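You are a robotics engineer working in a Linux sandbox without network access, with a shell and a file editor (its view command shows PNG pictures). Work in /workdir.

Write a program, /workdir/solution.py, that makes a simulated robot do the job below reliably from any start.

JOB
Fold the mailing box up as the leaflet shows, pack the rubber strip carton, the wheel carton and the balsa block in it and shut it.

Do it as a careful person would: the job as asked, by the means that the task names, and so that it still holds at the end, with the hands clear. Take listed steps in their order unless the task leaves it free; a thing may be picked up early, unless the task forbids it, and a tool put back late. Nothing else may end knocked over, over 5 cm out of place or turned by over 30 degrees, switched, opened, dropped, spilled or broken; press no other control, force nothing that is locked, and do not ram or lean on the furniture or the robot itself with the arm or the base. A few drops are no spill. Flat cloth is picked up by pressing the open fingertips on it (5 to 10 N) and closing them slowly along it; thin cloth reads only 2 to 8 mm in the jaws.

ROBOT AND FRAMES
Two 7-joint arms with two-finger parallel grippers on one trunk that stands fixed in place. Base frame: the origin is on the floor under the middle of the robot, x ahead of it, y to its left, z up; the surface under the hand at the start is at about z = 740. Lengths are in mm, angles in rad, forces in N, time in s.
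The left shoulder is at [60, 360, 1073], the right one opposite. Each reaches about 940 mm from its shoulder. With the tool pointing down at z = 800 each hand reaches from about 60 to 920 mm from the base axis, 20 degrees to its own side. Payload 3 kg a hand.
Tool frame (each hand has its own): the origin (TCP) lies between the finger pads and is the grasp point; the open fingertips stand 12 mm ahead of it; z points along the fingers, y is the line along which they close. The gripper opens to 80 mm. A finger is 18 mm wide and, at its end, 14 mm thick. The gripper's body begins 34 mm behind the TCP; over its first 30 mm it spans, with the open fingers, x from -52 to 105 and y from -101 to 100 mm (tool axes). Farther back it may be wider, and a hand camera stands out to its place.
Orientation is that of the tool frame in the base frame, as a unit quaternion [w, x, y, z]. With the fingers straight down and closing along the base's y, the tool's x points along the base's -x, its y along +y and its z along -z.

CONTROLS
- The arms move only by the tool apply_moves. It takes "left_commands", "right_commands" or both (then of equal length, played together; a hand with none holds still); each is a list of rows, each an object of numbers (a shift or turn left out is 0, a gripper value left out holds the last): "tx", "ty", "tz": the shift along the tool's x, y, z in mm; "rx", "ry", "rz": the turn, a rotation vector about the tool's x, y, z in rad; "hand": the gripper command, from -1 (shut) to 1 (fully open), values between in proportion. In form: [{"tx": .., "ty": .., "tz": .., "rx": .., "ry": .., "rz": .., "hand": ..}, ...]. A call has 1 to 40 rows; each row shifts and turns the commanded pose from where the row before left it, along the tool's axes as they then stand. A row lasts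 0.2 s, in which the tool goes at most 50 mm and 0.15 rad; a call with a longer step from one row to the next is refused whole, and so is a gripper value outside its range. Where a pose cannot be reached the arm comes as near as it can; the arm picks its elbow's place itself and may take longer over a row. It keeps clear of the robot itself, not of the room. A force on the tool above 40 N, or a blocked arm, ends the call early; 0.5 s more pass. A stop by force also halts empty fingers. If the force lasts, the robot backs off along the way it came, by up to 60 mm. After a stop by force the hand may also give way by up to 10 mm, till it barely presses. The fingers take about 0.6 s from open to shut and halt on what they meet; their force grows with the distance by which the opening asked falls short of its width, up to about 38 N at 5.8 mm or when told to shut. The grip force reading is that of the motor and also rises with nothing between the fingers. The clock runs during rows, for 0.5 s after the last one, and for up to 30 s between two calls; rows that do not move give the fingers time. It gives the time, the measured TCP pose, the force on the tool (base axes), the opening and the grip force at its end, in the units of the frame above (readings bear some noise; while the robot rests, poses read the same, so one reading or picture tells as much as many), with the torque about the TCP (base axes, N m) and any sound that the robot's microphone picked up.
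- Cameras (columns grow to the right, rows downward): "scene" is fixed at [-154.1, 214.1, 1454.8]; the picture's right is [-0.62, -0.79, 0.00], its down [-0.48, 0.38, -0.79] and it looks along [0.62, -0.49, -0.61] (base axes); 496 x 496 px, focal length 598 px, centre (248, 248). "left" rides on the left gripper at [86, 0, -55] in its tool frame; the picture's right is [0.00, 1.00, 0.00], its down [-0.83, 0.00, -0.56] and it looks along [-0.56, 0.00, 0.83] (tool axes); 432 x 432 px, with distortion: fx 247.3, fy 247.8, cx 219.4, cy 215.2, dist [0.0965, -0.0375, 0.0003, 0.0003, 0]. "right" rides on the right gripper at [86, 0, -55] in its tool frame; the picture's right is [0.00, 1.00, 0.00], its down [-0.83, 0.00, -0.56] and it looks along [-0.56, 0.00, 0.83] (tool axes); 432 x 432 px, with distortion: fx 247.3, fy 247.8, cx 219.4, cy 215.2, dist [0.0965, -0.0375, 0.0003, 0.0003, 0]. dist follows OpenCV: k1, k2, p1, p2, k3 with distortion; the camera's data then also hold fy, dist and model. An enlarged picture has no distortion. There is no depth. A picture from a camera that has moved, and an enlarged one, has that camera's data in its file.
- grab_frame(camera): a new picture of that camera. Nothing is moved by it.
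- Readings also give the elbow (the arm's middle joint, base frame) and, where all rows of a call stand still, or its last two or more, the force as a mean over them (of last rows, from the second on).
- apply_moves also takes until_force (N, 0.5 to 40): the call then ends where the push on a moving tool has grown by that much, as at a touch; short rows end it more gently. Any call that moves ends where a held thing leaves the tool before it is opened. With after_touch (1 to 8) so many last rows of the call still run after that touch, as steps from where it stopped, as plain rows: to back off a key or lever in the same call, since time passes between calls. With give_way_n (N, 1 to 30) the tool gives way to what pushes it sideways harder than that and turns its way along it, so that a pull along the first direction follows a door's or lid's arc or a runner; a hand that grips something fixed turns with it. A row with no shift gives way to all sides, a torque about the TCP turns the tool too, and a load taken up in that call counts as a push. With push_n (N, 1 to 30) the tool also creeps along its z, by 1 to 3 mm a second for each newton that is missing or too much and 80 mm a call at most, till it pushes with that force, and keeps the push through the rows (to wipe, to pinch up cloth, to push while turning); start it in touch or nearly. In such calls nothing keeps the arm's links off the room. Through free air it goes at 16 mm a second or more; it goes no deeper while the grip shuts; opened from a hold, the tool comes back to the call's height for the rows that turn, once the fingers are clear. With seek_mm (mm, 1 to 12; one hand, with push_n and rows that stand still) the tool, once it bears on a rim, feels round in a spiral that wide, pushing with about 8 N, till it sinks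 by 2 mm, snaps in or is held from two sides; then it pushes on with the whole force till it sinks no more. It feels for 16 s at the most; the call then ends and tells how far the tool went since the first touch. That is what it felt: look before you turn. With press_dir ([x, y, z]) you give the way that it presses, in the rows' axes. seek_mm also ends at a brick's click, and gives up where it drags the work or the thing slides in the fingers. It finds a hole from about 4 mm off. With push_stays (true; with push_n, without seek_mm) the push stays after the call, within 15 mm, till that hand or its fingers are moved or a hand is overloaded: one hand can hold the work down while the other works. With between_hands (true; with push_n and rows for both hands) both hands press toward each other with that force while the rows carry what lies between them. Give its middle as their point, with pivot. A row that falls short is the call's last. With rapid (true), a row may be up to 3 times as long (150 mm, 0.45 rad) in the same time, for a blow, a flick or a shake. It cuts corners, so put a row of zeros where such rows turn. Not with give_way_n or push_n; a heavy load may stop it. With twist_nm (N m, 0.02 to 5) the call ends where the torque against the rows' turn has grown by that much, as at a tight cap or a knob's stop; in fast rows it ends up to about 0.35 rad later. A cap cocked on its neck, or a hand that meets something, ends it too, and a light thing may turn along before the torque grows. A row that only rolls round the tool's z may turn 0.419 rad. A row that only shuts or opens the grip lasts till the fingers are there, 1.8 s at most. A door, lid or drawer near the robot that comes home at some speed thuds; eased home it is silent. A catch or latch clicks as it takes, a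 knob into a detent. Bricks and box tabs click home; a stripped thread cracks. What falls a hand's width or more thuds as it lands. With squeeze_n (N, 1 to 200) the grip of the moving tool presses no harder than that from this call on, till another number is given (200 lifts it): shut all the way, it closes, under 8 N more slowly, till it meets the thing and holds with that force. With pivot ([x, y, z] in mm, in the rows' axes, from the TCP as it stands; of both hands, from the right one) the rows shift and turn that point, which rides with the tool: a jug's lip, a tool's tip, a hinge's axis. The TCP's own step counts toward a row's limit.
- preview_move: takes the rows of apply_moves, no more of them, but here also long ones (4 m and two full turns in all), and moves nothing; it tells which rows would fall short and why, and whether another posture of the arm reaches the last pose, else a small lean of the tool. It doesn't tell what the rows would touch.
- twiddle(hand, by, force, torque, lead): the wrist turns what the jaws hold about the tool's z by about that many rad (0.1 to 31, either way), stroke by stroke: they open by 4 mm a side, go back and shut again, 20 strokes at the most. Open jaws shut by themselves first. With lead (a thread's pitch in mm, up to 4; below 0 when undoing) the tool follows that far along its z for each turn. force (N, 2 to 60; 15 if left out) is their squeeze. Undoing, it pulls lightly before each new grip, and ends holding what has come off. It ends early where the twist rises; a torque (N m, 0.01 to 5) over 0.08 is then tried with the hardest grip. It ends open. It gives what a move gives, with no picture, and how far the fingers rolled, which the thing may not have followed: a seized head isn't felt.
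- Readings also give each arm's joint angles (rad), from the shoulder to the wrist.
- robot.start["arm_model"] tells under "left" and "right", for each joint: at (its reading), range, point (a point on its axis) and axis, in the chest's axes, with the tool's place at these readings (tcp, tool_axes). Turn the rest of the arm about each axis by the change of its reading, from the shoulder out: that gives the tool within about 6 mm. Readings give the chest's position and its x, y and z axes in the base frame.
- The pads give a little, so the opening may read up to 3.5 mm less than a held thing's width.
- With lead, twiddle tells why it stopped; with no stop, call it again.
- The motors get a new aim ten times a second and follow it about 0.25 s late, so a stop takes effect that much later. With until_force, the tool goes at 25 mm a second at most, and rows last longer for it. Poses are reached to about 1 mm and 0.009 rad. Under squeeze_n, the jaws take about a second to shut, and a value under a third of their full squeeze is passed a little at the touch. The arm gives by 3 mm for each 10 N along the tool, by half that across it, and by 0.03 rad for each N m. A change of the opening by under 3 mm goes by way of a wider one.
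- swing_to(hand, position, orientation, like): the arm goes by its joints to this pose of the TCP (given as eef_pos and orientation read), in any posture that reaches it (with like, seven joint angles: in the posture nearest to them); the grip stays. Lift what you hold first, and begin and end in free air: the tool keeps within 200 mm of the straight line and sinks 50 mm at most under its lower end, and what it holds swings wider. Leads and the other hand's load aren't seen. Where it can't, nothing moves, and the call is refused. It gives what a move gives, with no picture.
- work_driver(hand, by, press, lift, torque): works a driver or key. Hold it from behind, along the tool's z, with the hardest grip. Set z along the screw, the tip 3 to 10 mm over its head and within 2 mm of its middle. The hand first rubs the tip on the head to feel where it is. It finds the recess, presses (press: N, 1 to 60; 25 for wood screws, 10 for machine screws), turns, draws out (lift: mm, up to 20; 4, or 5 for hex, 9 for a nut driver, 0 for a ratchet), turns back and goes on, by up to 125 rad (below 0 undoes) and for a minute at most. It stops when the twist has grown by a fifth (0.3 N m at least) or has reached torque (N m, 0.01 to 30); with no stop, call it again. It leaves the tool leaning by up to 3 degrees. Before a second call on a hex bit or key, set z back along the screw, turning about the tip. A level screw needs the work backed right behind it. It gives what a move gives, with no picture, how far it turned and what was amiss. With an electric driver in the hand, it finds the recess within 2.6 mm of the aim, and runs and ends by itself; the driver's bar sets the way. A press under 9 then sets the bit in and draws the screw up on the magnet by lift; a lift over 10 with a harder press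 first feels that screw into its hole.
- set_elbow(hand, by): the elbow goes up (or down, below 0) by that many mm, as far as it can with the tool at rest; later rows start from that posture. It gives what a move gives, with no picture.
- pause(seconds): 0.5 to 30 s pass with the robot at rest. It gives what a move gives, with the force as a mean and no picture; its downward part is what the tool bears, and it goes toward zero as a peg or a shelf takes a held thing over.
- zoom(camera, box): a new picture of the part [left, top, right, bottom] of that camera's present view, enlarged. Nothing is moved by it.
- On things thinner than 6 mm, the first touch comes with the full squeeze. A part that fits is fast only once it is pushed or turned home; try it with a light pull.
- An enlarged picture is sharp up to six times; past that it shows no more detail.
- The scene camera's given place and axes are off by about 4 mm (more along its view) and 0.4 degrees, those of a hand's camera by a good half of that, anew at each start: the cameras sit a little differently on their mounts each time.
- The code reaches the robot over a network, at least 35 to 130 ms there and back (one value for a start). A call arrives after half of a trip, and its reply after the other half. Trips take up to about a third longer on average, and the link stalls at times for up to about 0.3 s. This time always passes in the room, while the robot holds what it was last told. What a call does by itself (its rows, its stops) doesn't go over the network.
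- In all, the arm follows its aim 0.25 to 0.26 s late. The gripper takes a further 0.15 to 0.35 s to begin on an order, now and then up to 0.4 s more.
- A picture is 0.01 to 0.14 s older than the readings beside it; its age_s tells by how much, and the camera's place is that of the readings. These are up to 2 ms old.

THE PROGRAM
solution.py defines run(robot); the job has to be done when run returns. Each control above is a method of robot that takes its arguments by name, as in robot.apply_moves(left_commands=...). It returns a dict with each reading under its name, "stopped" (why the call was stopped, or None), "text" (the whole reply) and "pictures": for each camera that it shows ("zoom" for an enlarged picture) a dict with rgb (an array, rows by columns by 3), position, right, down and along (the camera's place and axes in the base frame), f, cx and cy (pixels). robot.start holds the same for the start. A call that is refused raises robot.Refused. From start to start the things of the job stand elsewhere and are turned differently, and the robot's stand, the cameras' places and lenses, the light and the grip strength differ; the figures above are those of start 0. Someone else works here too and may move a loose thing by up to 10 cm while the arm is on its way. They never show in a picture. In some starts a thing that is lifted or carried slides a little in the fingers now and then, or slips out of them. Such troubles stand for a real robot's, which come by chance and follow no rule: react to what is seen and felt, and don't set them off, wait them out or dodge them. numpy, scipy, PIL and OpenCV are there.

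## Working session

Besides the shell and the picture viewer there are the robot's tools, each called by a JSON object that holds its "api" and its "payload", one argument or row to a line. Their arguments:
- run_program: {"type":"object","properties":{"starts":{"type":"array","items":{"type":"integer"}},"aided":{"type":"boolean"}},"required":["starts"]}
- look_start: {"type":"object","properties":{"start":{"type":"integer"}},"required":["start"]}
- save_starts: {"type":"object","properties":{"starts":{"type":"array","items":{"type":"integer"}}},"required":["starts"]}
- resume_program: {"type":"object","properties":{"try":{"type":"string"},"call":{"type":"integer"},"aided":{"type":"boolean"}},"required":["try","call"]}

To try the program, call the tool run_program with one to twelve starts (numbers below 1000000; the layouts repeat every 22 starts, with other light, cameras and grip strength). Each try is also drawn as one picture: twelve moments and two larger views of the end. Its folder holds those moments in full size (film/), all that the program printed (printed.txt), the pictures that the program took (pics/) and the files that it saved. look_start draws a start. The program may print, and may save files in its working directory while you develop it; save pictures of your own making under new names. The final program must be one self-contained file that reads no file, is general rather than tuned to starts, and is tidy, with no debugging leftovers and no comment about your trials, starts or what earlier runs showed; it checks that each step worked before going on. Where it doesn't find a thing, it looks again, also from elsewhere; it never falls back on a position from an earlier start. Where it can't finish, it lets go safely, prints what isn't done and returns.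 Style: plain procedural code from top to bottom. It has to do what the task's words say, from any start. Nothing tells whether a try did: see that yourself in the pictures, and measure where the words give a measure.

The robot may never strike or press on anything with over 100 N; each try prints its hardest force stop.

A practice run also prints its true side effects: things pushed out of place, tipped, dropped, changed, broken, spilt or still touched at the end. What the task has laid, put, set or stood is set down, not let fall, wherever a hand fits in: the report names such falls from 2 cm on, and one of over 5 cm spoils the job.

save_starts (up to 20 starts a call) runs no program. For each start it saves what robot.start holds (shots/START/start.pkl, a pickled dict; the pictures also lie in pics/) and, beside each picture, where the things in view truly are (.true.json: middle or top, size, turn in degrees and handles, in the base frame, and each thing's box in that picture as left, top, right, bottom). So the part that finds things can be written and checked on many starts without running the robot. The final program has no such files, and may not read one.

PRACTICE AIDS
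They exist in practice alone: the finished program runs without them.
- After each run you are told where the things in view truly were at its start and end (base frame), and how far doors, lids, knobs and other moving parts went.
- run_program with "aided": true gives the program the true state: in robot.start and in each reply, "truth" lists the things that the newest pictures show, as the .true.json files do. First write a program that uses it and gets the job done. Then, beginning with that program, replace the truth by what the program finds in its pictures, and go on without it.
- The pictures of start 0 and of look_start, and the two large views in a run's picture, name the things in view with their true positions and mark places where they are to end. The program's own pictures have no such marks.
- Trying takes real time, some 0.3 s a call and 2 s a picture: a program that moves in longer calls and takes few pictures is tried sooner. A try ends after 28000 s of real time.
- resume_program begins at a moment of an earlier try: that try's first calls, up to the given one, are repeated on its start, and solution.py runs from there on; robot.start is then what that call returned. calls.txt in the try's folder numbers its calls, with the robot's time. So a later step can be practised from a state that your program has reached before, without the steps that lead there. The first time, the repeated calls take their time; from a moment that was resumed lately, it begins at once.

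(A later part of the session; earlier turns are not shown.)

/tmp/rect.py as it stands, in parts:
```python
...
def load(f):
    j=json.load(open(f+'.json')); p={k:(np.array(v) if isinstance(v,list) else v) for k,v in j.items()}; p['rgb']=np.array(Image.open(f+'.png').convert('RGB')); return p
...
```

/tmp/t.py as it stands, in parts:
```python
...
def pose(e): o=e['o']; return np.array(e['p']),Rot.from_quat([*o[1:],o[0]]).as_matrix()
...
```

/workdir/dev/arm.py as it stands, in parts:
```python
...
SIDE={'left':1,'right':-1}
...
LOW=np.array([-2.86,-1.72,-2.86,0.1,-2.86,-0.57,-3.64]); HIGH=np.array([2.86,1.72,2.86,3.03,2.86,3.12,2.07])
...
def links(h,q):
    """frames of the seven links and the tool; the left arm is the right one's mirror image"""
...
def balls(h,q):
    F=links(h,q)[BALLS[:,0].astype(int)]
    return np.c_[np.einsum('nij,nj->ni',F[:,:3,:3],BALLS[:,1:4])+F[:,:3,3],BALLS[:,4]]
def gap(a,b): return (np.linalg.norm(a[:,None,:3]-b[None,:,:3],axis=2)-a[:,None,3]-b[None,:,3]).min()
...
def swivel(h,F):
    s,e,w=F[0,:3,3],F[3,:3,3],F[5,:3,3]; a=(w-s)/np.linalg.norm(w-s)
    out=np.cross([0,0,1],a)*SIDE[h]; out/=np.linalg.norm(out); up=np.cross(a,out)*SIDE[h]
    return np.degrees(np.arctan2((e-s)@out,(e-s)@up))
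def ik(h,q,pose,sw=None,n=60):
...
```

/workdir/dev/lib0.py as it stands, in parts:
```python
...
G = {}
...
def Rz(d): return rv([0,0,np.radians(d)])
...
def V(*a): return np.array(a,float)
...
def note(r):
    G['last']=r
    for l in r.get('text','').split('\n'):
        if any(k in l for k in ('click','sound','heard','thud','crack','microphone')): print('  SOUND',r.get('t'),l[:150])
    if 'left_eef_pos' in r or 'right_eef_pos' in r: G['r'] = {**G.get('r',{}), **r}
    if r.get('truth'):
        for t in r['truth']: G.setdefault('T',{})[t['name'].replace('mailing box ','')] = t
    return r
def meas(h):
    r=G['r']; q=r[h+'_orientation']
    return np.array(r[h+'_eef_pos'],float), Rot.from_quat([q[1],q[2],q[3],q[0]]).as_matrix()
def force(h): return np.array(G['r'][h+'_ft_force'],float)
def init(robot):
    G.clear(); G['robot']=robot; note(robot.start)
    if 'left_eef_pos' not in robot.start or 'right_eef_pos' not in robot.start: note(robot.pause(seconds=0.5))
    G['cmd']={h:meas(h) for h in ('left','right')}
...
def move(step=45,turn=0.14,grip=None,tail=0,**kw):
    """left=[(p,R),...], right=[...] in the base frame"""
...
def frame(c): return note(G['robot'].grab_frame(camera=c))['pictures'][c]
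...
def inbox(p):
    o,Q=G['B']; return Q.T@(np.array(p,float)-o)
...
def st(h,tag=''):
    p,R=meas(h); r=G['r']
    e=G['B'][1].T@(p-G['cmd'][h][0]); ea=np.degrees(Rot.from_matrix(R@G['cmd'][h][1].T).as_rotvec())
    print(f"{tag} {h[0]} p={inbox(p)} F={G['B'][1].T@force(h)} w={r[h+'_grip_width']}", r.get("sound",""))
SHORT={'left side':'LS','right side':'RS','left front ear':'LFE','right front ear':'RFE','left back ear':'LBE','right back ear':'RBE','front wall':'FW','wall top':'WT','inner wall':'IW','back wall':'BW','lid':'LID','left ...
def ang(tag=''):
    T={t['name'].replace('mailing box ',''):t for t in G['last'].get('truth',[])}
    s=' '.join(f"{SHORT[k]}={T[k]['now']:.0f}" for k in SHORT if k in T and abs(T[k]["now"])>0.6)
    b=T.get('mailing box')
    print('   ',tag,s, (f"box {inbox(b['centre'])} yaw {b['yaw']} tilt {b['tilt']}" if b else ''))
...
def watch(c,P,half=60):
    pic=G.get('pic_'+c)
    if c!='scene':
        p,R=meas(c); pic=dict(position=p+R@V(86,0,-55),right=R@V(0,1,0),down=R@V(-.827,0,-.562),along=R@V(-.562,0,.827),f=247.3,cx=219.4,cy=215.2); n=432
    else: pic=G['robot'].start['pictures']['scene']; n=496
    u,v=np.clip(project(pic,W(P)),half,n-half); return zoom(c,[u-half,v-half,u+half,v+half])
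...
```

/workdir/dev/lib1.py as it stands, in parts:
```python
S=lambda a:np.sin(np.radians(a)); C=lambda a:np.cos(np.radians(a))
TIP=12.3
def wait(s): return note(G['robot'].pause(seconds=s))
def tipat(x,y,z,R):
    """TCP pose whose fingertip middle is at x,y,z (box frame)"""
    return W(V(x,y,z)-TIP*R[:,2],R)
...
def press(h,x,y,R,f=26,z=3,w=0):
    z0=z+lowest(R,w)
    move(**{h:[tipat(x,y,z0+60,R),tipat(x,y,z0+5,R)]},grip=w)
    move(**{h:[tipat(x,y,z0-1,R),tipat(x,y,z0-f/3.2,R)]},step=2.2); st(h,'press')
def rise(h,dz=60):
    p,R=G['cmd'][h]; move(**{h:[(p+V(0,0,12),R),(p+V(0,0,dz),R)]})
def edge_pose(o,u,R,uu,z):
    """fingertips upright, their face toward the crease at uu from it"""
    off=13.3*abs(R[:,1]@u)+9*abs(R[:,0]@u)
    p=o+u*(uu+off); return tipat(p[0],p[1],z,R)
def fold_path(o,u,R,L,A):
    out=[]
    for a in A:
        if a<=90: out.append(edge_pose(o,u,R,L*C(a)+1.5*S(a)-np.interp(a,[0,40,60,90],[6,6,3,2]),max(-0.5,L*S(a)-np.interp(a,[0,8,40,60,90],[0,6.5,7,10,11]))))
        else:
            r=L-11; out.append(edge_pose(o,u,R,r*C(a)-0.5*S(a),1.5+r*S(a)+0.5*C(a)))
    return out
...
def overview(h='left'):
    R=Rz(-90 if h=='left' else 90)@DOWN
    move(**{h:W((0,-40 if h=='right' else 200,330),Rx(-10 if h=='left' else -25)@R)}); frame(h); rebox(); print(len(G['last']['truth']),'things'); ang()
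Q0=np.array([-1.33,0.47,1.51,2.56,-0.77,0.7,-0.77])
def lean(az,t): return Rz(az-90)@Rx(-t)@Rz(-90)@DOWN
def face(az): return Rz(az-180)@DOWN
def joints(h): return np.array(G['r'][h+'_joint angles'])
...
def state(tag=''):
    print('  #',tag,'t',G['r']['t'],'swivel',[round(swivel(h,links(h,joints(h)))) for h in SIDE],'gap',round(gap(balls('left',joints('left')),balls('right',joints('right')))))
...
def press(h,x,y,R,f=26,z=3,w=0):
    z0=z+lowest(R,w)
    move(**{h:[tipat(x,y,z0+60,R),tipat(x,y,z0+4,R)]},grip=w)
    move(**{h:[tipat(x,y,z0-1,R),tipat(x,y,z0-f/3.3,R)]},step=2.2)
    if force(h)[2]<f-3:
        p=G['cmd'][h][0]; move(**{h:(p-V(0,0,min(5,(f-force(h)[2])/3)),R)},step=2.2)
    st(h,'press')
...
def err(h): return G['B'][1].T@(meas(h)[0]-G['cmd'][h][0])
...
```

{"api": "resume_program", "payload": {
  "try": "036_start9",
  "call": 133,
  "aided": true
}}

```text
start 9: the program ran to its end; ended at 342 s after 75 calls; force stops 4, the hardest at 40 N; side effects: spares pack lid is still touched; picture: runs/039_start9/film.png
truly, at the start (base frame, mm): mailing box middle [555.0, 170.0, 741.0], turned -6.0 degrees; rubber strip carton middle [435.0, -98.0, 754.0], turned -69.0 degrees; mailing box inside top [555.0, 172.0, 743.0], turned -6.0 degrees; wheel carton middle [573.0, -171.0, 753.0], turned 136.0 degrees; balsa block middle [555.0, -82.0, 752.0], turned 163.0 degrees; mailing box back wall middle [565.0, 271.0, 741.0], turned to -0.0 degrees (shut 90.0, open 0.0); mailing box lid middle [574.0, 367.0, 741.0], turned to 0.0 degrees (shut 90.0, open 0.0); mailing box right back ear middle [683.0, 259.0, 741.0], turned to 0.0 degrees (shut 90.0, open 0.0); mailing box right lid wing middle [683.0, 359.0, 741.0], turned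 to 0.0 degrees (shut 90.0, open 0.0); mailing box left back ear middle [446.0, 283.0, 741.0], turned to 0.0 degrees (shut 90.0, open 0.0); mailing box left lid wing middle [466.0, 381.0, 741.0], turned to 0.0 degrees (shut 90.0, open 0.0); polishing cloth middle [443.0, -361.0, 754.0], its own corners [[332.0, -288.0, 755.0], [358.0, -375.0, 741.0], [558.0, -382.0, 741.0], [502.0, -273.0, 741.0]], 38% lying open; mailing box lid flap middle [583.0, 459.0, 741.0], turned to 0.0 degrees (shut 90.0, open 0.0); mailing box right side middle [673.0, 158.0, 741.0], turned to 0.0 degrees (shut 90.0, open 0.0); mailing box left side middle [436.0, 182.0, 741.0], turned to 0.0 degrees (shut 90.0, open 0.0); box leaflet middle [827.0, 112.0, 873.0], turned -97.0 degrees
truly, at the end (base frame, mm): mailing box middle [508.0, -62.0, 741.0], turned -2.0 degrees; rubber strip carton middle [477.0, -27.0, 757.0], turned -2.0 degrees; balsa block middle [508.0, -92.0, 755.0], turned 178.0 degrees; mailing box back wall middle [512.0, 39.0, 741.0], turned to -0.0 degrees (shut 90.0, open 0.0); mailing box lid middle [515.0, 136.0, 741.0], turned to 0.0 degrees (shut 90.0, open 0.0); mailing box left lid wing middle [406.0, 143.0, 742.0], turned to 0.0 degrees (shut 90.0, open 0.0); mailing box right back ear middle [583.0, 15.0, 764.0], turned to 79.6 degrees (shut 90.0, open 0.0); mailing box right lid wing middle [624.0, 135.0, 742.0], turned to 0.2 degrees (shut 90.0, open 0.0); mailing box left back ear middle [439.0, 20.0, 764.0], turned to 81.1 degrees (shut 90.0, open 0.0); mailing box lid flap middle [519.0, 228.0, 742.0], turned to 0.2 degrees (shut 90.0, open 0.0); mailing box left side middle [411.0, -59.0, 764.0], turned to 89.4 degrees (shut 90.0, open 0.0); mailing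 box inner wall middle [505.0, -134.0, 765.0], turned to 93.1 degrees (shut 90.0, open 0.0); mailing box wall top middle [505.0, -138.0, 787.0], turned to 86.0 degrees (shut 90.0, open 0.0); mailing box front wall middle [505.0, -142.0, 764.0], turned to 89.4 degrees (shut 90.0, open 0.0); box leaflet middle [827.0, 112.0, 873.0], turned -97.0 degrees
truly, parts that move: mailing box back wall turns from 90 (shut) to 0 (open) degrees: -0 at the start, -0.1 to -0 on the way, -0 at the end; mailing box lid turns from 90 (shut) to 0 (open) degrees: 0 at the start, 0 to 0.1 on the way, 0 at the end; mailing box right back ear turns from 90 (shut) to 0 (open) degrees: 0 at the start, 0 to 79.7 on the way, 79.6 at the end; mailing box right lid wing turns from 90 (shut) to 0 (open) degrees: 0 at the start, 0 to 0.3 on the way, 0.2 at the end; mailing box left back ear turns from 90 (shut) to 0 (open) degrees: 0 at the start, 0 to 81.2 on the way, 81.1 at the end; mailing box left lid wing turns from 90 (shut) to 0 (open) degrees: 0 at the start, 0 to 13.9 on the way, 0 at the end; mailing box lid flap turns from 90 (shut) to 0 (open) degrees: 0 at the start, 0 to 0.3 on the way, 0.2 at the end; mailing box right side turns from 90 (shut) to 0 (open) degrees: 0 at the start, 0 to 89 on the way, 88.9 at the end
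measured one
    down u -3.9 z 0.3 (np.float64(1.3), np.float64(0.0))
  stopped: stopped in row 2 (left hand): the force on the tool passed its limit at 40 N (the readings are from after the stop); the commanded pose is now the measured one
    push u -6.2 z 0.2 (np.float64(0.0), np.float64(0.5))
    up z 11.6 (np.float64(-0.3), np.float64(-0.1)) (0.0, array([ 4., -1.]))
down pen6 touch u -2.8 z 0.8 (np.float64(0.3), np.float64(-0.6))
    down u -5.0 z -0.1 (np.float64(0.1), np.float64(2.7))
    push u -9.0 z 0.2 (np.float64(0.9), np.float64(0.7))
    up z 12.0 (np.float64(-0.2), np.float64(0.5)) (0.0, array([ 4., -1.]))
  gap 21
pad touch u -2.9 z 0.6 (np.float64(-1.2), np.float64(0.1))
  gap 19
    push u -7.2 z 1.4 (np.float64(0.8), np.float64(-0.5))
  gap 16
    up z 11.7 (np.float64(0.9), np.float64(0.4)) (0.0, array([ 4., -1.]))
  gap 19
  gap 21
pad down touch u -2.9 z 1.0 (np.float64(-0.8), np.float64(-0.5))
  gap 19
    down u -4.5 z -0.1 (np.float64(0.6), np.float64(4.2))
  gap 17
    push u -6.3 z -0.5 (np.float64(1.9), np.float64(3.8))
  gap 17
    up z 12.0 (np.float64(0.0), np.float64(0.7)) (0.0, array([4., 0.]))
  gap 19
  gap 20
pad down pen6 touch u -2.4 z 1.5 (np.float64(0.7), np.float64(0.4))
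  gap 19
    down u -3.4 z 0.3 (np.float64(0.2), np.float64(-0.3))
  gap 16
    push u -8.9 z 0.2 (np.float64(-0.1), np.float64(1.3))
  gap 16
    up z 13.0 (np.float64(-0.2), np.float64(0.2)) (0.0, array([4., 0.]))
  gap 17
corner down touch u -2.7 z 1.3 (np.float64(0.3), np.float64(0.2))
    down u -4.7 z -0.1 (np.float64(1.9), np.float64(1.7))
  stopped: stopped in row 2 (left hand): the force on the tool passed its limit at 40 N (the readings are from after the stop); the commanded pose is now the measured one
    push u -7.3 z 0.1 (np.float64(-0.8), np.float64(-0.3))
    up z 12.1 (np.float64(-0.2), np.float64(-0.1)) (0.0, array([5., 0.]))
side touch u -2.1 z 1.4 (np.float64(0.2), np.float64(0.7))
    push u -6.3 z 1.5 (np.float64(-0.5), np.float64(-0.6))
    up z 12.7 (np.float64(-0.1), np.float64(-0.3)) (0.0, array([5., 0.]))
side down touch u -1.8 z 0.2 (np.float64(-0.4), np.float64(-0.7))
  stopped: stopped in row 2 (left hand): the force on the tool passed its limit at 40 N (the readings are from after the stop); the commanded pose is now the measured one
    down u -2.0 z 0.2 (np.float64(0.1), np.float64(1.3))
    push u -5.6 z -0.1 (np.float64(1.9), np.float64(4.3))
    up z 12.5 (np.float64(0.4), np.float64(0.3)) (0.0, array([5., 1.]))
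```

```bash
cd /workdir/dev; ./p 60
```

```text
[503. -63. 740.]
press r p=[ 25.3 148.6  14.8] F=[-6.5 -6.3 22.5] w=79.5 
  #  t 236.7 swivel [43, 26] gap 52
base touch u -1.0 z 0.6 (np.float64(3.9), np.float64(1.8))
    push u -1.8 z 0.5 (np.float64(6.8), np.float64(0.8))
    up z 10.5 (np.float64(4.2), np.float64(-2.0)) (12.3, array([1., 1.]))
pen6 touch u -1.7 z 1.8 (np.float64(-0.5), np.float64(-0.8))
    push u -3.8 z 0.7 (np.float64(9.9), np.float64(4.3))
    up z 9.9 (np.float64(8.9), np.float64(-2.8)) (13.9, array([2., 1.]))
down touch u -3.2 z 0.4 (np.float64(-0.4), np.float64(-0.4))
  stopped: stopped in row 2 (left hand): the force on the tool passed its limit at 40 N (the readings are from after the stop); the commanded pose is now the measured one
    down u -3.9 z 0.3 (np.float64(1.3), np.float64(0.0))
  stopped: stopped in row 2 (left hand): the force on the tool passed its limit at 40 N (the readings are from after the stop); the commanded pose is now the measured one
    push u -6.2 z 0.2 (np.float64(0.0), np.float64(0.5))
    up z 11.6 (np.float64(-0.3), np.float64(-0.1)) (0.0, array([ 4., -1.]))
down pen6 touch u -2.8 z 0.8 (np.float64(0.3), np.float64(-0.6))
    down u -5.0 z -0.1 (np.float64(0.1), np.float64(2.7))
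    push u -9.0 z 0.2 (np.float64(0.9), np.float64(0.7))
    up z 12.0 (np.float64(-0.2), np.float64(0.5)) (0.0, array([ 4., -1.]))
  gap 21
pad touch u -2.9 z 0.6 (np.float64(-1.2), np.float64(0.1))
  gap 19
    push u -7.2 z 1.4 (np.float64(0.8), np.float64(-0.5))
  gap 16
    up z 11.7 (np.float64(0.9), np.float64(0.4)) (0.0, array([ 4., -1.]))
  gap 19
  gap 21
pad down touch u -2.9 z 1.0 (np.float64(-0.8), np.float64(-0.5))
  gap 19
    down u -4.5 z -0.1 (np.float64(0.6), np.float64(4.2))
  gap 17
    push u -6.3 z -0.5 (np.float64(1.9), np.float64(3.8))
  gap 17
    up z 12.0 (np.float64(0.0), np.float64(0.7)) (0.0, array([4., 0.]))
  gap 19
  gap 20
pad down pen6 touch u -2.4 z 1.5 (np.float64(0.7), np.float64(0.4))
  gap 19
    down u -3.4 z 0.3 (np.float64(0.2), np.float64(-0.3))
  gap 16
    push u -8.9 z 0.2 (np.float64(-0.1), np.float64(1.3))
  gap 16
    up z 13.0 (np.float64(-0.2), np.float64(0.2)) (0.0, array([4., 0.]))
  gap 17
corner down touch u -2.7 z 1.3 (np.float64(0.3), np.float64(0.2))
    down u -4.7 z -0.1 (np.float64(1.9), np.float64(1.7))
  stopped: stopped in row 2 (left hand): the force on the tool passed its limit at 40 N (the readings are from after the stop); the commanded pose is now the measured one
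    push u -7.3 z 0.1 (np.float64(-0.8), np.float64(-0.3))
    up z 12.1 (np.float64(-0.2), np.float64(-0.1)) (0.0, array([5., 0.]))
side touch u -2.1 z 1.4 (np.float64(0.2), np.float64(0.7))
    push u -6.3 z 1.5 (np.float64(-0.5), np.float64(-0.6))
    up z 12.7 (np.float64(-0.1), np.float64(-0.3)) (0.0, array([5., 0.]))
side down touch u -1.8 z 0.2 (np.float64(-0.4), np.float64(-0.7))
  stopped: stopped in row 2 (left hand): the force on the tool passed its limit at 40 N (the readings are from after the stop); the commanded pose is now the measured one
    down u -2.0 z 0.2 (np.float64(0.1), np.float64(1.3))
    push u -5.6 z -0.1 (np.float64(1.9), np.float64(4.3))
    up z 12.5 (np.float64(0.4), np.float64(0.3)) (0.0, array([5., 1.]))
```

```bash
cd /workdir/dev; cat > plan.py <<'EOF'
def solve(h,pose,sw,q=None):
    if q is None:
        q=Q0.copy(); F=links(h,q); x=F[7,:3,:3].T@pose[1][:,0]; d=pose[0]-F[0,:3,3]; d0=F[7,:3,3]-F[0,:3,3]
        b=-SIDE[h]*(np.arctan2(d[1],d[0])-np.arctan2(d0[1],d0[0])); q[0]+=b
        F=links(h,q); x=F[7,:3,:3].T@pose[1][:,0]
        q[6]=(q[6]-SIDE[h]*np.arctan2(x[1],x[0])+0.785+np.pi)%(2*np.pi)-np.pi-0.785
        q,e=ik(h,np.clip(q,LOW,HIGH),pose,sw,60)
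        if e>2 and min(q[6]-LOW[6],HIGH[6]-q[6])<0.02:
            q[6]=LOW[6]+HIGH[6]-q[6]; q,e=ik(h,q,pose,sw,60)
        return q,e
    return ik(h,q,pose,sw,40)
def postures(h,poses,sws=(15,35,55,75)):
    out=[]
    for sw in sws:
        q,e=solve(h,poses[0],sw); Q=[q]
        for p in poses[1:]:
            if e>2: break
            q,e=ik(h,q,p,None,40); Q.append(q)
        if e>2: continue
        Q=np.array(Q); m=min((Q-LOW).min(),(HIGH-Q).min(),(Q[:,3].min()-0.6)/2)
        out.append((sw,m,Q,[balls(h,q) for q in Q]))
    return out
def rate(left,right):
    best=None
    A=postures('left',left); B=postures('right',right)
    for a in A:
        for b in B:
            n=max(len(left),len(right))
            g=min(gap(a[3][min(i,len(left)-1)],b[3][min(i,len(right)-1)]) for i in range(n))
            s=min(g,60)+100*min(a[1],b[1],0.3)-0.05*(abs(a[0]-40)+abs(b[0]-40))
            if best is None or s>best['score']: best=dict(score=round(s),gap=round(g),margin=round(min(a[1],b[1]),2),sw=(a[0],b[0]),left=a[2][0],right=b[2][0])
    return best
def swing_like(h,pose,q):
    q,e=ik(h,q,pose,swivel(h,links(h,q)),60); x=Rot.from_matrix(pose[1]).as_quat(); t=G['r']['t']
    r=note(G['robot'].swing_to(hand=h,position=pose[0].tolist(),orientation=[x[3],x[0],x[1],x[2]],like=q.tolist())); G['cmd'][h]=pose
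    print('swing',h,round(e,1),'took',round(r['t']-t,1),r['stopped'],np.abs(joints(h)-q).max().round(2))
EOF
cat lib0.py arm.py lib1.py plan.py > /tmp/all.py; cat > /tmp/t1.py <<'EOF'
exec(open('/tmp/all.py').read())
import time,glob
print(sorted({round(t['centre'][2]) for f in glob.glob('/workdir/shots/*/pics/*scene.true.json') for t in (lambda j: j if isinstance(j,list) else j.get('things',[]))(json.load(open(f))) if t['name']=='mailing box'}))
G['B']=(V(509,-62,740),Rz(1))
def show(n,r): print(n,None if r is None else {k:r[k] for k in ('score','gap','margin','sw')})
t=time.time()
for s in (-1,1):
  for hw in SIDE:
    for nm,Rw,Rh,hp,y in (('b2b',face(90-90*s),face(90+90*s),(-s*70,215),215),('b2b lean',face(90-90*s),lean(90+90*s,15),(-s*60,215),215),
         ('outer+lean',face(90 if hw=='left' else -90),lean(90+90*s,25),(-s*70,215),215),
         ('outer+leany',face(90 if hw=='left' else -90),lean(-90 if hw=='left' else 90,30),(-s*40,185 if hw=='left' else 245),243 if hw=='left' else 182)):
        o=V(92*s,y,0); u=V(s,0,0)
        wp=[edge_pose(o,u,Rw,52,2)]+fold_path(o,u,Rw,37.5,(90,150)); hp_=[tipat(*hp,5,Rh)]
        show((s,hw,nm),rate(wp,hp_) if hw=='left' else rate(hp_,wp))
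print(time.time()-t)
EOF
python3 /tmp/t1.py; tail -5 /workdir/runs/038_start9/calls.txt
```

```text
[741]
(-1, 'left', 'b2b') {'score': 5, 'gap': -24, 'margin': np.float64(0.35), 'sw': (35, 55)}
(-1, 'left', 'b2b lean') {'score': 18, 'gap': -4, 'margin': np.float64(0.23), 'sw': (35, 55)}
(-1, 'left', 'outer+lean') None
(-1, 'left', 'outer+leany') {'score': 57, 'gap': 28, 'margin': np.float64(0.35), 'sw': (35, 35)}
(-1, 'right', 'b2b') {'score': 0, 'gap': -27, 'margin': np.float64(0.29), 'sw': (75, 35)}
(-1, 'right', 'b2b lean') {'score': 24, 'gap': -1, 'margin': np.float64(0.27), 'sw': (75, 35)}
(-1, 'right', 'outer+lean') {'score': 53, 'gap': 23, 'margin': np.float64(0.58), 'sw': (35, 35)}
(-1, 'right', 'outer+leany') {'score': 61, 'gap': 32, 'margin': np.float64(0.66), 'sw': (35, 35)}
(1, 'left', 'b2b') {'score': -4, 'gap': -33, 'margin': np.float64(0.51), 'sw': (55, 35)}
(1, 'left', 'b2b lean') {'score': 32, 'gap': 4, 'margin': np.float64(0.41), 'sw': (55, 15)}
(1, 'left', 'outer+lean') {'score': 36, 'gap': 23, 'margin': np.float64(0.15), 'sw': (35, 75)}
(1, 'left', 'outer+leany') {'score': 57, 'gap': 28, 'margin': np.float64(0.6), 'sw': (35, 35)}
(1, 'right', 'b2b') {'score': -18, 'gap': -21, 'margin': np.float64(0.05), 'sw': (35, 75)}
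(1, 'right', 'b2b lean') {'score': 18, 'gap': 14, 'margin': np.float64(0.05), 'sw': (35, 75)}
(1, 'right', 'outer+lean') {'score': 27, 'gap': 23, 'margin': np.float64(0.06), 'sw': (55, 15)}
(1, 'right', 'outer+leany') {'score': 50, 'gap': 32, 'margin': np.float64(0.19), 'sw': (35, 35)}
0.39160990715026855
196 476.1 s apply_moves
197 477.4 s apply_moves
198 479.4 s apply_moves
199 481.4 s apply_moves
200 481.4 s grab_frame
```

```bash
cd /workdir/dev; cat >> lib1.py <<'EOF'
def fold_up(h,o,u,R,L,top=158,stay=12):
    off=13.3*abs(R[:,1]@u)+9*abs(R[:,0]@u)
    P=lambda uu,z: edge_pose(o,u,R,uu,z)
    zt=lambda: inbox(meas(h)[0])[2]-TIP
    ut=lambda: (inbox(meas(h)[0])-o)@u-off
    f=lambda: (G['B'][1].T@force(h))@u
    move(**{h:[P(L+13,70),P(L+13,4)]},grip=0); move(**{h:P(L+9,2.5)},step=3); z0=1.2-0.7*(zt()-2.5)
    for pen in (6.5,8,8):
        for uu in np.arange(L+3,L-16,-4):
            move(**{h:P(uu,z0)},step=2.5)
            if f()>3.5: break
            z0+=0.6*(1.2-zt())
        print('edge off',round(ut()-L,1),'f',round(f(),1),'z',round(zt(),1)); o=o+u*(ut()-L)
        move(**{h:[P((L-pen)*C(a)+0.0,(L-pen+3)*S(a)+z0) for a in (0,3,7,13,20,27)]},step=5); st(h,'up'); ang()
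        if f()>2.5: break
        move(**{h:[P(L+9,L*S(27)),P(L+9,2.5)]},step=10)
    move(**{h:[P((L-pen)*C(a),(L-pen+3)*S(a)+z0) for a in (34,42)]+[P(L+4,L*S(30)),P(L+6,5)]},step=9); ang('rest')
    move(**{h:[P(L+3,z0+1),P(L-3,z0+1)]},step=3)
    move(**{h:fold_path(o,u,R,L,(14,20,26,32,40,48,58,70,82,95,110,122,134,145))},step=10); st(h,'top'); ang()
    for t,s in ((top,stay),(top+10,stay)):
        move(**{h:fold_path(o,u,R,L,(100,125,145))},step=12) if t>top else 0
        move(**{h:fold_path(o,u,R,L,(t,))},step=2); wait(s); st(h,t); print(G['last']['truth'] and [(x['name'][12:],x['now']) for x in G['last']['truth'] if 'wing' in x['name']])
        move(**{h:fold_path(o,u,R,L,(125,100,65))},step=15); wait(1); print([(x['name'][12:],x['now']) for x in G['last']['truth'] if 'wing' in x['name']])
    move(**{h:[P(L*C(45)+5,L*S(45)),P(L*C(45)+5,80)]},step=30); ang('rest')
def lid_pose(b,l,s,t,x=0,push=0):
    g=b+l; R=lean(90,t); n=V(0,S(g),-C(g))
    p=V(x,79+45*C(b)+s*C(g),1.5+45*S(b)+s*S(g))+n*(1.5-push+9*abs(R[:,0]@n))
    return tipat(*p,R)
EOF
cat > e17.py <<'EOF'
def run(robot):
    init(robot); G['B']=(V(509,-62,740),Rz(1))
    RH=lean(90,25); RW=face(-90)
    r=rate([tipat(40,245,5,RH)],[edge_pose(V(-92,182,0),V(-1,0,0),RW,52,2)]+fold_path(V(-92,182,0),V(-1,0,0),RW,37.5,(90,150))); print(r)
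    swing_like('left',tipat(25,240,110,RH),r['left']); swing_like('right',tipat(-160,150,110,RW),r['right'])
    press('left',25,240,RH,w=80); state(); frame('right')
    fold_up('right',V(-92,181,0),V(-1,0,0),RW,37.5); state()
    rise('left',100); move(right=tipat(0,-90,130,RW)); overview()
EOF
./mk lib0.py arm.py lib1.py plan.py e17.py
```

```text
(no output)
```

{"api": "resume_program", "payload": {
  "try": "038_start9",
  "call": 200,
  "aided": true
}}

```text
start 9: the program ran to its end; ended at 548 s after 31 calls; force stops 0; side effects: none; picture: runs/040_start9/film.png
truly, at the start (base frame, mm): mailing box middle [555.0, 170.0, 741.0], turned -6.0 degrees; rubber strip carton middle [435.0, -98.0, 754.0], turned -69.0 degrees; mailing box inside top [555.0, 172.0, 743.0], turned -6.0 degrees; wheel carton middle [573.0, -171.0, 753.0], turned 136.0 degrees; balsa block middle [555.0, -82.0, 752.0], turned 163.0 degrees; mailing box back wall middle [565.0, 271.0, 741.0], turned to -0.0 degrees (shut 90.0, open 0.0); mailing box lid middle [574.0, 367.0, 741.0], turned to 0.0 degrees (shut 90.0, open 0.0); mailing box right back ear middle [683.0, 259.0, 741.0], turned to 0.0 degrees (shut 90.0, open 0.0); mailing box right lid wing middle [683.0, 359.0, 741.0], turned to 0.0 degrees (shut 90.0, open 0.0); mailing box left back ear middle [446.0, 283.0, 741.0], turned to 0.0 degrees (shut 90.0, open 0.0); mailing box left lid wing middle [466.0, 381.0, 741.0], turned to 0.0 degrees (shut 90.0, open 0.0); polishing cloth middle [443.0, -361.0, 754.0], its own corners [[332.0, -288.0, 755.0], [358.0, -375.0, 741.0], [558.0, -382.0, 741.0], [502.0, -273.0, 741.0]], 38% lying open; mailing box lid flap middle [583.0, 459.0, 741.0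], turned to 0.0 degrees (shut 90.0, open 0.0); mailing box right side middle [673.0, 158.0, 741.0], turned to 0.0 degrees (shut 90.0, open 0.0); mailing box left side middle [436.0, 182.0, 741.0], turned to 0.0 degrees (shut 90.0, open 0.0); box leaflet middle [827.0, 112.0, 873.0], turned -97.0 degrees
truly, at the end (base frame, mm): mailing box middle [511.0, -62.0, 741.0], turned 1.0 degrees; rubber strip carton middle [478.0, -29.0, 757.0], turned 1.0 degrees; mailing box inside top [511.0, -61.0, 743.0], turned 1.0 degrees; wheel carton middle [552.0, -29.0, 756.0], turned -178.0 degrees; balsa block middle [512.0, -92.0, 755.0], turned -179.0 degrees; mailing box wall top middle [512.0, -138.0, 787.0], turned to 85.9 degrees (shut 90.0, open 0.0); mailing box front wall middle [512.0, -142.0, 764.0], turned to 89.4 degrees (shut 90.0, open 0.0); mailing box inner wall middle [512.0, -135.0, 765.0], turned to 93.1 degrees (shut 90.0, open 0.0); mailing box left side middle [414.0, -64.0, 764.0], turned to 89.0 degrees (shut 90.0, open 0.0); mailing box right side middle [608.0, -60.0, 764.0], turned to 88.9 degrees (shut 90.0, open 0.0); mailing box left back ear middle [437.0, 16.0, 764.0], turned to 80.9 degrees (shut 90.0, open 0.0); mailing box right back ear middle [581.0, 19.0, 764.0], turned to 79.4 degrees (shut 90.0, open 0.0); mailing box back wall middle [509.0, 39.0, 741.0], turned to 0.0 degrees (shut 90.0, open 0.0); polishing cloth middle [443.0, -361.0, 754.0], its own corners [[332.0, -288.0, 755.0], [358.0, -375.0, 741.0], [558.0, -382.0, 741.0], [502.0, -273.0, 741.0]], 38% lying open; mailing box lid flap middle [505.0, 211.0, 760.0], turned to 86.5 degrees (shut 90.0, open 0.0); mailing box lid middle [507.0, 136.0, 741.0], turned to -0.0 degrees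 (shut 90.0, open 0.0)
truly, parts that move: mailing box back wall turns from 90 (shut) to 0 (open) degrees: -0 at the start, -0.2 to -0 on the way, 0 at the end; mailing box lid turns from 90 (shut) to 0 (open) degrees: 0 at the start, 0 to 0.2 on the way, -0 at the end; mailing box right back ear turns from 90 (shut) to 0 (open) degrees: 0 at the start, 0 to 79.7 on the way, 79.4 at the end; mailing box right lid wing turns from 90 (shut) to 0 (open) degrees: 0 at the start, 0 to 144.8 on the way, 86.5 at the end; mailing box left back ear turns from 90 (shut) to 0 (open) degrees: 0 at the start, 0 to 81.2 on the way, 80.9 at the end; mailing box left lid wing turns from 90 (shut) to 0 (open) degrees: 0 at the start, 0 to 166.1 on the way, 99.8 at the end; mailing box lid flap turns from 90 (shut) to 0 (open) degrees: 0 at the start, 0 to 144.9 on the way, 86.5 at the end; mailing box right side turns from 90 (shut) to 0 (open) degrees: 0 at the start, 0 to 89 on the way, 88.9 at the end
{'score': 56, 'gap': 27, 'margin': np.float64(0.66), 'sw': (35, 35), 'left': array([-0.7,  0.9,  0.8,  2.3, -0.7,  0.2, -1. ]), 'right': array([ 0.2,  0.9,  0.8,  2.1, -1.1,  0.7,  0.1])}
swing left 0.4 took 2.0 None 0.01
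swing right 0.0 took 2.5 None 0.04
press l p=[ 25.9 245.6  17.3] F=[-6.3  1.3 25.4] w=80.0 
  #  t 491.5 swivel [34, 33] gap 75
edge off -2.0 f 5.5 z 1.1
up r p=[-134.4  181.    27.9] F=[-5.5 -1.  -1.6] w=0.3 
     LS=89 RS=89 LBE=81 RBE=80 WT=86 IW=93 LW=34 RW=86 FL=86 box [ 2. -0.  2.] yaw 1.0 tilt 0
    rest LS=89 RS=89 LBE=81 RBE=80 WT=86 IW=93 LW=19 RW=86 FL=86 box [ 2. -0.  2.] yaw 1.0 tilt 0
  gap 17
top r p=[-82.2 181.2  31.7] F=[-0.8 -3.2  4.3] w=0.3 
     LS=89 RS=89 LBE=81 RBE=80 WT=86 IW=93 LW=143 RW=86 FL=86 box [ 2. -0.  1.] yaw 1.0 tilt 0
  gap 15
158 r p=[-78.8 181.1  26.3] F=[-0.1  0.1  3.9] w=0.3 
[('left lid wing', 155.2), ('right lid wing', 86.5)]
  gap 21
[('left lid wing', 92.8), ('right lid wing', 86.5)]
  gap 17
  gap 13
168 r p=[-78.1 181.1  21.2] F=[-2.6  0.   2.2] w=0.3 
[('left lid wing', 166.1), ('right lid wing', 86.5)]
  gap 22
[('left lid wing', 99.8), ('right lid wing', 86.5)]
    rest LS=89 RS=89 LBE=81 RBE=79 WT=86 IW=93 LW=100 RW=86 FL=86 box [ 2. -0.  2.] yaw 1.0 tilt 0
  #  t 543.1 swivel [34, 36] gap 44
16 things
     LS=89 RS=89 LBE=81 RBE=79 WT=86 IW=93 LW=100 FL=86 box [0. 0. 1.] yaw 1.0 tilt 0
```

```bash
cd /workdir/dev; ./p 60
```

```text
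{'score': 56, 'gap': 27, 'margin': np.float64(0.66), 'sw': (35, 35), 'left': array([-0.7,  0.9,  0.8,  2.3, -0.7,  0.2, -1. ]), 'right': array([ 0.2,  0.9,  0.8,  2.1, -1.1,  0.7,  0.1])}
swing left 0.4 took 2.0 None 0.01
swing right 0.0 took 2.5 None 0.04
press l p=[ 25.9 245.6  17.3] F=[-6.3  1.3 25.4] w=80.0 
  #  t 491.5 swivel [34, 33] gap 75
edge off -2.0 f 5.5 z 1.1
up r p=[-134.4  181.    27.9] F=[-5.5 -1.  -1.6] w=0.3 
     LBE=81 RBE=80 LW=34 RW=86 FL=86 box [ 2. -0.  2.] yaw 1.0 tilt 0
    rest LBE=81 RBE=80 LW=19 RW=86 FL=86 box [ 2. -0.  2.] yaw 1.0 tilt 0
  gap 17
top r p=[-82.2 181.2  31.7] F=[-0.8 -3.2  4.3] w=0.3 
     LBE=81 RBE=80 LW=143 RW=86 FL=86 box [ 2. -0.  1.] yaw 1.0 tilt 0
  gap 15
158 r p=[-78.8 181.1  26.3] F=[-0.1  0.1  3.9] w=0.3 
[('left lid wing', 155.2), ('right lid wing', 86.5)]
  gap 21
[('left lid wing', 92.8), ('right lid wing', 86.5)]
  gap 17
  gap 13
168 r p=[-78.1 181.1  21.2] F=[-2.6  0.   2.2] w=0.3 
[('left lid wing', 166.1), ('right lid wing', 86.5)]
  gap 22
[('left lid wing', 99.8), ('right lid wing', 86.5)]
    rest LBE=81 RBE=79 LW=100 RW=86 FL=86 box [ 2. -0.  2.] yaw 1.0 tilt 0
  #  t 543.1 swivel [34, 36] gap 44
16 things
     LBE=81 RBE=79 LW=100 FL=86 box [0. 0. 1.] yaw 1.0 tilt 0
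```

```bash
cd /workdir/dev; cat > e18.py <<'EOF'
def rep(tag):
    T={t['name'].replace('mailing box ',''):t for t in G['last'].get('truth',[])}
    print(tag,'F',G['B'][1].T@force('left'),'e',err('left'),{SHORT[k]:T[k]['now'] for k in ('back wall','lid','left lid wing','right lid wing','lid flap') if k in T},inbox(T['mailing box']['centre']) if 'mailing box' in T else '',T.get('mailing box',{}).get('tilt'))
def run(robot):
    init(robot); G['B']=(V(511,-62,740),Rz(1))
    RH=lean(-90,25); R=face(90); h='left'
    r=rate([tipat(0,290,5,R),lid_pose(50,35,125,20),lid_pose(78,54,120,25)],[tipat(0,-76,52,RH)]); print(r)
    swing_like('right',tipat(0,-76,130,RH),r['right']); frame('right'); swing_like('left',tipat(0,295,110,R),r['left'])
    press('right',0,-72,RH,f=20,z=48); state(); frame('scene')
    P=lambda y,z: tipat(0,y+9,z,R)
    move(left=[P(284,60),P(284,3.5)],grip=0); move(left=P(270.5,3.5),step=3); rep('touch')
    for g in (5,12,20,28):
        move(left=P(79+190.5*C(g)+1.5*S(g),3.5+190.5*S(g)),step=12); rep(g)
    move(left=[P(262,80),P(282,45),P(284,6)],step=25); rep('rest')
    move(left=P(268,6),step=10); rep('under')
    for b,l,s,t in ((10,7,120,10),(20,15,120,18),(35,25,120,25),(50,35,120,25),(62,43,120,25),(72,48,120,25),(78,54,120,25)):
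        if b+l<65:
            g=b+l; p=V(79,1.5)+45*V(C(b),S(b))+148*V(C(g),S(g)); Q=lean(90,t)
            move(left=tipat(0,*(p+V(9*C(t),-9*S(t))-22*V(S(t),C(t))),Q),step=20)
        else: move(left=lid_pose(b,l,s,t),step=20)
        rep((b,l))
    state(); rise('right',15); move(right=tipat(0,-190,110,RH)); rep('free'); frame('right')
    for b,l in ((80,60),(80,66),(80,75),(79,84),(78,90),(80,92),(85,91),(90,90),(90,92)):
        move(left=lid_pose(b,l,120,25),step=6); rep((b,l))
    wait(20); rep('held')
    for z in (3,6,10,20,60):
        move(left=lid_pose(90,90,120,25,push=-z),step=10); rep(z)
    wait(20); rep('later'); watch('right',(0,-60,50),90)
EOF
./mk lib0.py arm.py lib1.py plan.py e18.py; tail -1 /workdir/runs/040_start9/calls.txt
```

```text
231 548.1 s grab_frame
```

{"api": "resume_program", "payload": {
  "try": "040_start9",
  "call": 231,
  "aided": true
}}

```text
start 9: the program ran to its end; ended at 631 s after 42 calls; force stops 0; side effects: none; picture: runs/041_start9/film.png
truly, at the start (base frame, mm): mailing box middle [555.0, 170.0, 741.0], turned -6.0 degrees; rubber strip carton middle [435.0, -98.0, 754.0], turned -69.0 degrees; mailing box inside top [555.0, 172.0, 743.0], turned -6.0 degrees; wheel carton middle [573.0, -171.0, 753.0], turned 136.0 degrees; balsa block middle [555.0, -82.0, 752.0], turned 163.0 degrees; mailing box back wall middle [565.0, 271.0, 741.0], turned to -0.0 degrees (shut 90.0, open 0.0); mailing box lid middle [574.0, 367.0, 741.0], turned to 0.0 degrees (shut 90.0, open 0.0); mailing box right back ear middle [683.0, 259.0, 741.0], turned to 0.0 degrees (shut 90.0, open 0.0); mailing box right lid wing middle [683.0, 359.0, 741.0], turned to 0.0 degrees (shut 90.0, open 0.0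); mailing box left back ear middle [446.0, 283.0, 741.0], turned to 0.0 degrees (shut 90.0, open 0.0); mailing box left lid wing middle [466.0, 381.0, 741.0], turned to 0.0 degrees (shut 90.0, open 0.0); polishing cloth middle [443.0, -361.0, 754.0], its own corners [[332.0, -288.0, 755.0], [358.0, -375.0, 741.0], [558.0, -382.0, 741.0], [502.0, -273.0, 741.0]], 38% lying open; mailing box lid flap middle [583.0, 459.0, 741.0], turned to 0.0 degrees (shut 90.0, open 0.0); mailing box right side middle [673.0, 158.0, 741.0], turned to 0.0 degrees (shut 90.0, open 0.0); mailing box left side middle [436.0, 182.0, 741.0], turned to 0.0 degrees (shut 90.0, open 0.0); box leaflet middle [827.0, 112.0, 873.0], turned -97.0 degrees
truly, at the end (base frame, mm): mailing box middle [511.0, -65.0, 741.0], turned 1.0 degrees; rubber strip carton middle [478.0, -31.0, 757.0], turned 0.0 degrees; mailing box inside top [511.0, -63.0, 743.0], turned 1.0 degrees; wheel carton middle [553.0, -31.0, 756.0], turned -179.0 degrees; balsa block middle [513.0, -95.0, 755.0], turned -180.0 degrees; mailing box wall top middle [512.0, -141.0, 787.0], turned to 86.0 degrees (shut 90.0, open 0.0); mailing box inner wall middle [512.0, -137.0, 765.0], turned to 93.0 degrees (shut 90.0, open 0.0); mailing box front wall middle [512.0, -144.0, 764.0], turned to 89.3 degrees (shut 90.0, open 0.0); mailing box right side middle [608.0, -63.0, 764.0], turned to 89.0 degrees (shut 90.0, open 0.0); mailing box left side middle [414.0, -66.0, 764.0], turned to 89.0 degrees (shut 90.0, open 0.0); polishing cloth middle [443.0, -361.0, 754.0], its own corners [[332.0, -288.0, 755.0], [358.0, -375.0, 741.0], [558.0, -382.0, 741.0], [502.0, -273.0, 741.0]], 38% lying open; mailing box right back ear middle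 [582.0, 17.0, 764.0], turned to 79.4 degrees (shut 90.0, open 0.0); mailing box left back ear middle [438.0, 14.0, 764.0], turned to 80.9 degrees (shut 90.0, open 0.0); mailing box back wall middle [510.0, 37.0, 741.0], turned to 0.0 degrees (shut 90.0, open 0.0); mailing box lid middle [508.0, 134.0, 741.0], turned to -0.0 degrees (shut 90.0, open 0.0); mailing box left lid wing middle [419.0, 135.0, 758.0], turned to 99.7 degrees (shut 90.0, open 0.0)
truly, parts that move: mailing box back wall turns from 90 (shut) to 0 (open) degrees: -0 at the start, -0 to -0 on the way, 0 at the end; mailing box lid turns from 90 (shut) to 0 (open) degrees: 0 at the start, 0 to 7.4 on the way, -0 at the end; mailing box right back ear turns from 90 (shut) to 0 (open) degrees: 0 at the start, 0 to 79.5 on the way, 79.4 at the end; mailing box right lid wing turns from 90 (shut) to 0 (open) degrees: 0 at the start, 0 to 86.6 on the way, 86.5 at the end; mailing box left back ear turns from 90 (shut) to 0 (open) degrees: 0 at the start, 0 to 80.9 on the way, 80.9 at the end; mailing box left lid wing turns from 90 (shut) to 0 (open) degrees: 0 at the start, 0 to 166.1 on the way, 99.7 at the end; mailing box lid flap turns from 90 (shut) to 0 (open) degrees: 0 at the start, 0 to 116.4 on the way, 86.6 at the end; mailing box right side turns from 90 (shut) to 0 (open) degrees: 0 at the start, 0 to 89 on the way, 89 at the end
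: 7.2, 'LW': 99.8, 'RW': 86.5, 'FL': 116.4} [ 0.9 -4.   1. ] 0
(20, 15) F [-0.2 -0.4  0.3] e [ 0.2 -0.4  1. ] {'BW': 0.0, 'LID': -0.0, 'LW': 99.8, 'RW': 86.5, 'FL': 86.6} [ 0.9 -4.   1. ] 0
(35, 25) F [-0.1  0.8 -0.3] e [-0.8 -1.3  0.6] {'BW': 0.0, 'LID': -0.0, 'LW': 99.8, 'RW': 86.5, 'FL': 86.6} [ 0.9 -4.   1. ] 0
(50, 35) F [ 0.6 -0.3  0.3] e [-0.2 -0.1  1.3] {'BW': 0.0, 'LID': -0.0, 'LW': 99.8, 'RW': 86.5} [ 0.9 -4.   1. ] 0
(62, 43) F [-0.2  0.6  0.2] e [ 0.1 -1.2  1.2] {'BW': 0.0, 'LID': -0.0, 'LW': 99.8, 'RW': 86.5} [ 0.9 -4.   1. ] 0
(72, 48) F [ 0.2 -0.7  0.3] e [0.3 0.2 0.6] {'BW': 0.0, 'LID': -0.0, 'LW': 99.8, 'RW': 86.5} [ 0.9 -4.   1. ] 0
(78, 54) F [-0.3 -0.6 -0.5] e [-0.4 -0.6  0.6] {'BW': 0.0, 'LID': -0.0, 'LW': 99.7} [ 0.9 -4.   1. ] 0
  #  t 573.4 swivel [46, 34] gap 53
free F [ 0.1 -0.3  0. ] e [-0.3 -0.5  0.5] {'BW': 0.0, 'LID': -0.0, 'LW': 99.7} [-0.1 -3.   1. ] 0
(80, 60) F [ 0.2  0.1 -0.3] e [ 0.2 -0.3  0.4] {'BW': 0.0, 'LID': -0.0, 'LW': 99.7} [-0.1 -3.   1. ] 0
(80, 66) F [0.5 0.2 0.7] e [ 0.2  0.  -0.5] {'BW': 0.0, 'LID': -0.0, 'LW': 99.7} [-0.1 -3.   1. ] 0
(80, 75) F [-0.5  0.3 -0.2] e [ 0.  -0.5  0.1] {'BW': 0.0, 'LID': -0.0, 'LW': 99.7} [-0.1 -3.   1. ] 0
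(79, 84) F [0.2 0.2 1.3] e [-0.4 -0.1 -0.7] {'BW': 0.0, 'LID': -0.0, 'LW': 99.7} [-0.1 -3.   1. ] 0
(78, 90) F [-0.8  0.2 -0.2] e [-0.2 -0.7 -1.1] {'BW': 0.0, 'LID': -0.0, 'LW': 99.7} [-0.1 -3.   1. ] 0
(80, 92) F [ 0.3  0.7 -0.4] e [-0.5 -0.4 -0.8] {'BW': 0.0, 'LID': -0.0, 'LW': 99.7} [-0.1 -3.   1. ] 0
(85, 91) F [-0.1 -0.2 -0.2] e [ 0.1 -1.   0. ] {'BW': 0.0, 'LID': -0.0, 'LW': 99.7} [-0.1 -3.   1. ] 0
(90, 90) F [ 0.1 -0.  -0.7] e [ 0.5 -0.5  0.2] {'BW': 0.0, 'LID': -0.0, 'LW': 99.7} [-0.1 -3.   1. ] 0
(90, 92) F [-0.1  0.2  0.3] e [ 0.4 -0.2 -0.1] {'BW': 0.0, 'LID': -0.0, 'LW': 99.7} [-0.1 -3.   1. ] 0
held F [-0.2  0.1 -0.6] e [ 0.4 -0.2 -0.1] {'BW': 0.0, 'LID': -0.0, 'LW': 99.7} [-0.1 -3.   1. ] 0
3 F [-0.2 -0.1 -0.7] e [ 0.6 -0.3  0.2] {'BW': 0.0, 'LID': -0.0, 'LW': 99.7} [-0.1 -3.   1. ] 0
6 F [-0.2 -0.4  0.5] e [ 0.5 -0.2  0.1] {'BW': 0.0, 'LID': -0.0, 'LW': 99.7} [-0.1 -3.   1. ] 0
10 F [-0.6  1.  -0.2] e [-0.6 -0.6 -0.7] {'BW': 0.0, 'LID': -0.0, 'LW': 99.7} [-0.1 -3.   1. ] 0
20 F [-0.3 -0.5 -0.4] e [-0.5  0.   0. ] {'BW': 0.0, 'LID': -0.0, 'LW': 99.7} [-0.1 -3.   1. ] 0
60 F [ 1.2  0.1 -0.4] e [ 1.  -0.2  0.3] {'BW': 0.0, 'LID': -0.0, 'LW': 99.7} [-0.1 -3.   1. ] 0
later F [ 0.4 -0.5 -0.8] e [ 1.  -0.5  0.1] {'BW': 0.0, 'LID': -0.0, 'LW': 99.7} [-0.1 -3.   1. ] 0
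```

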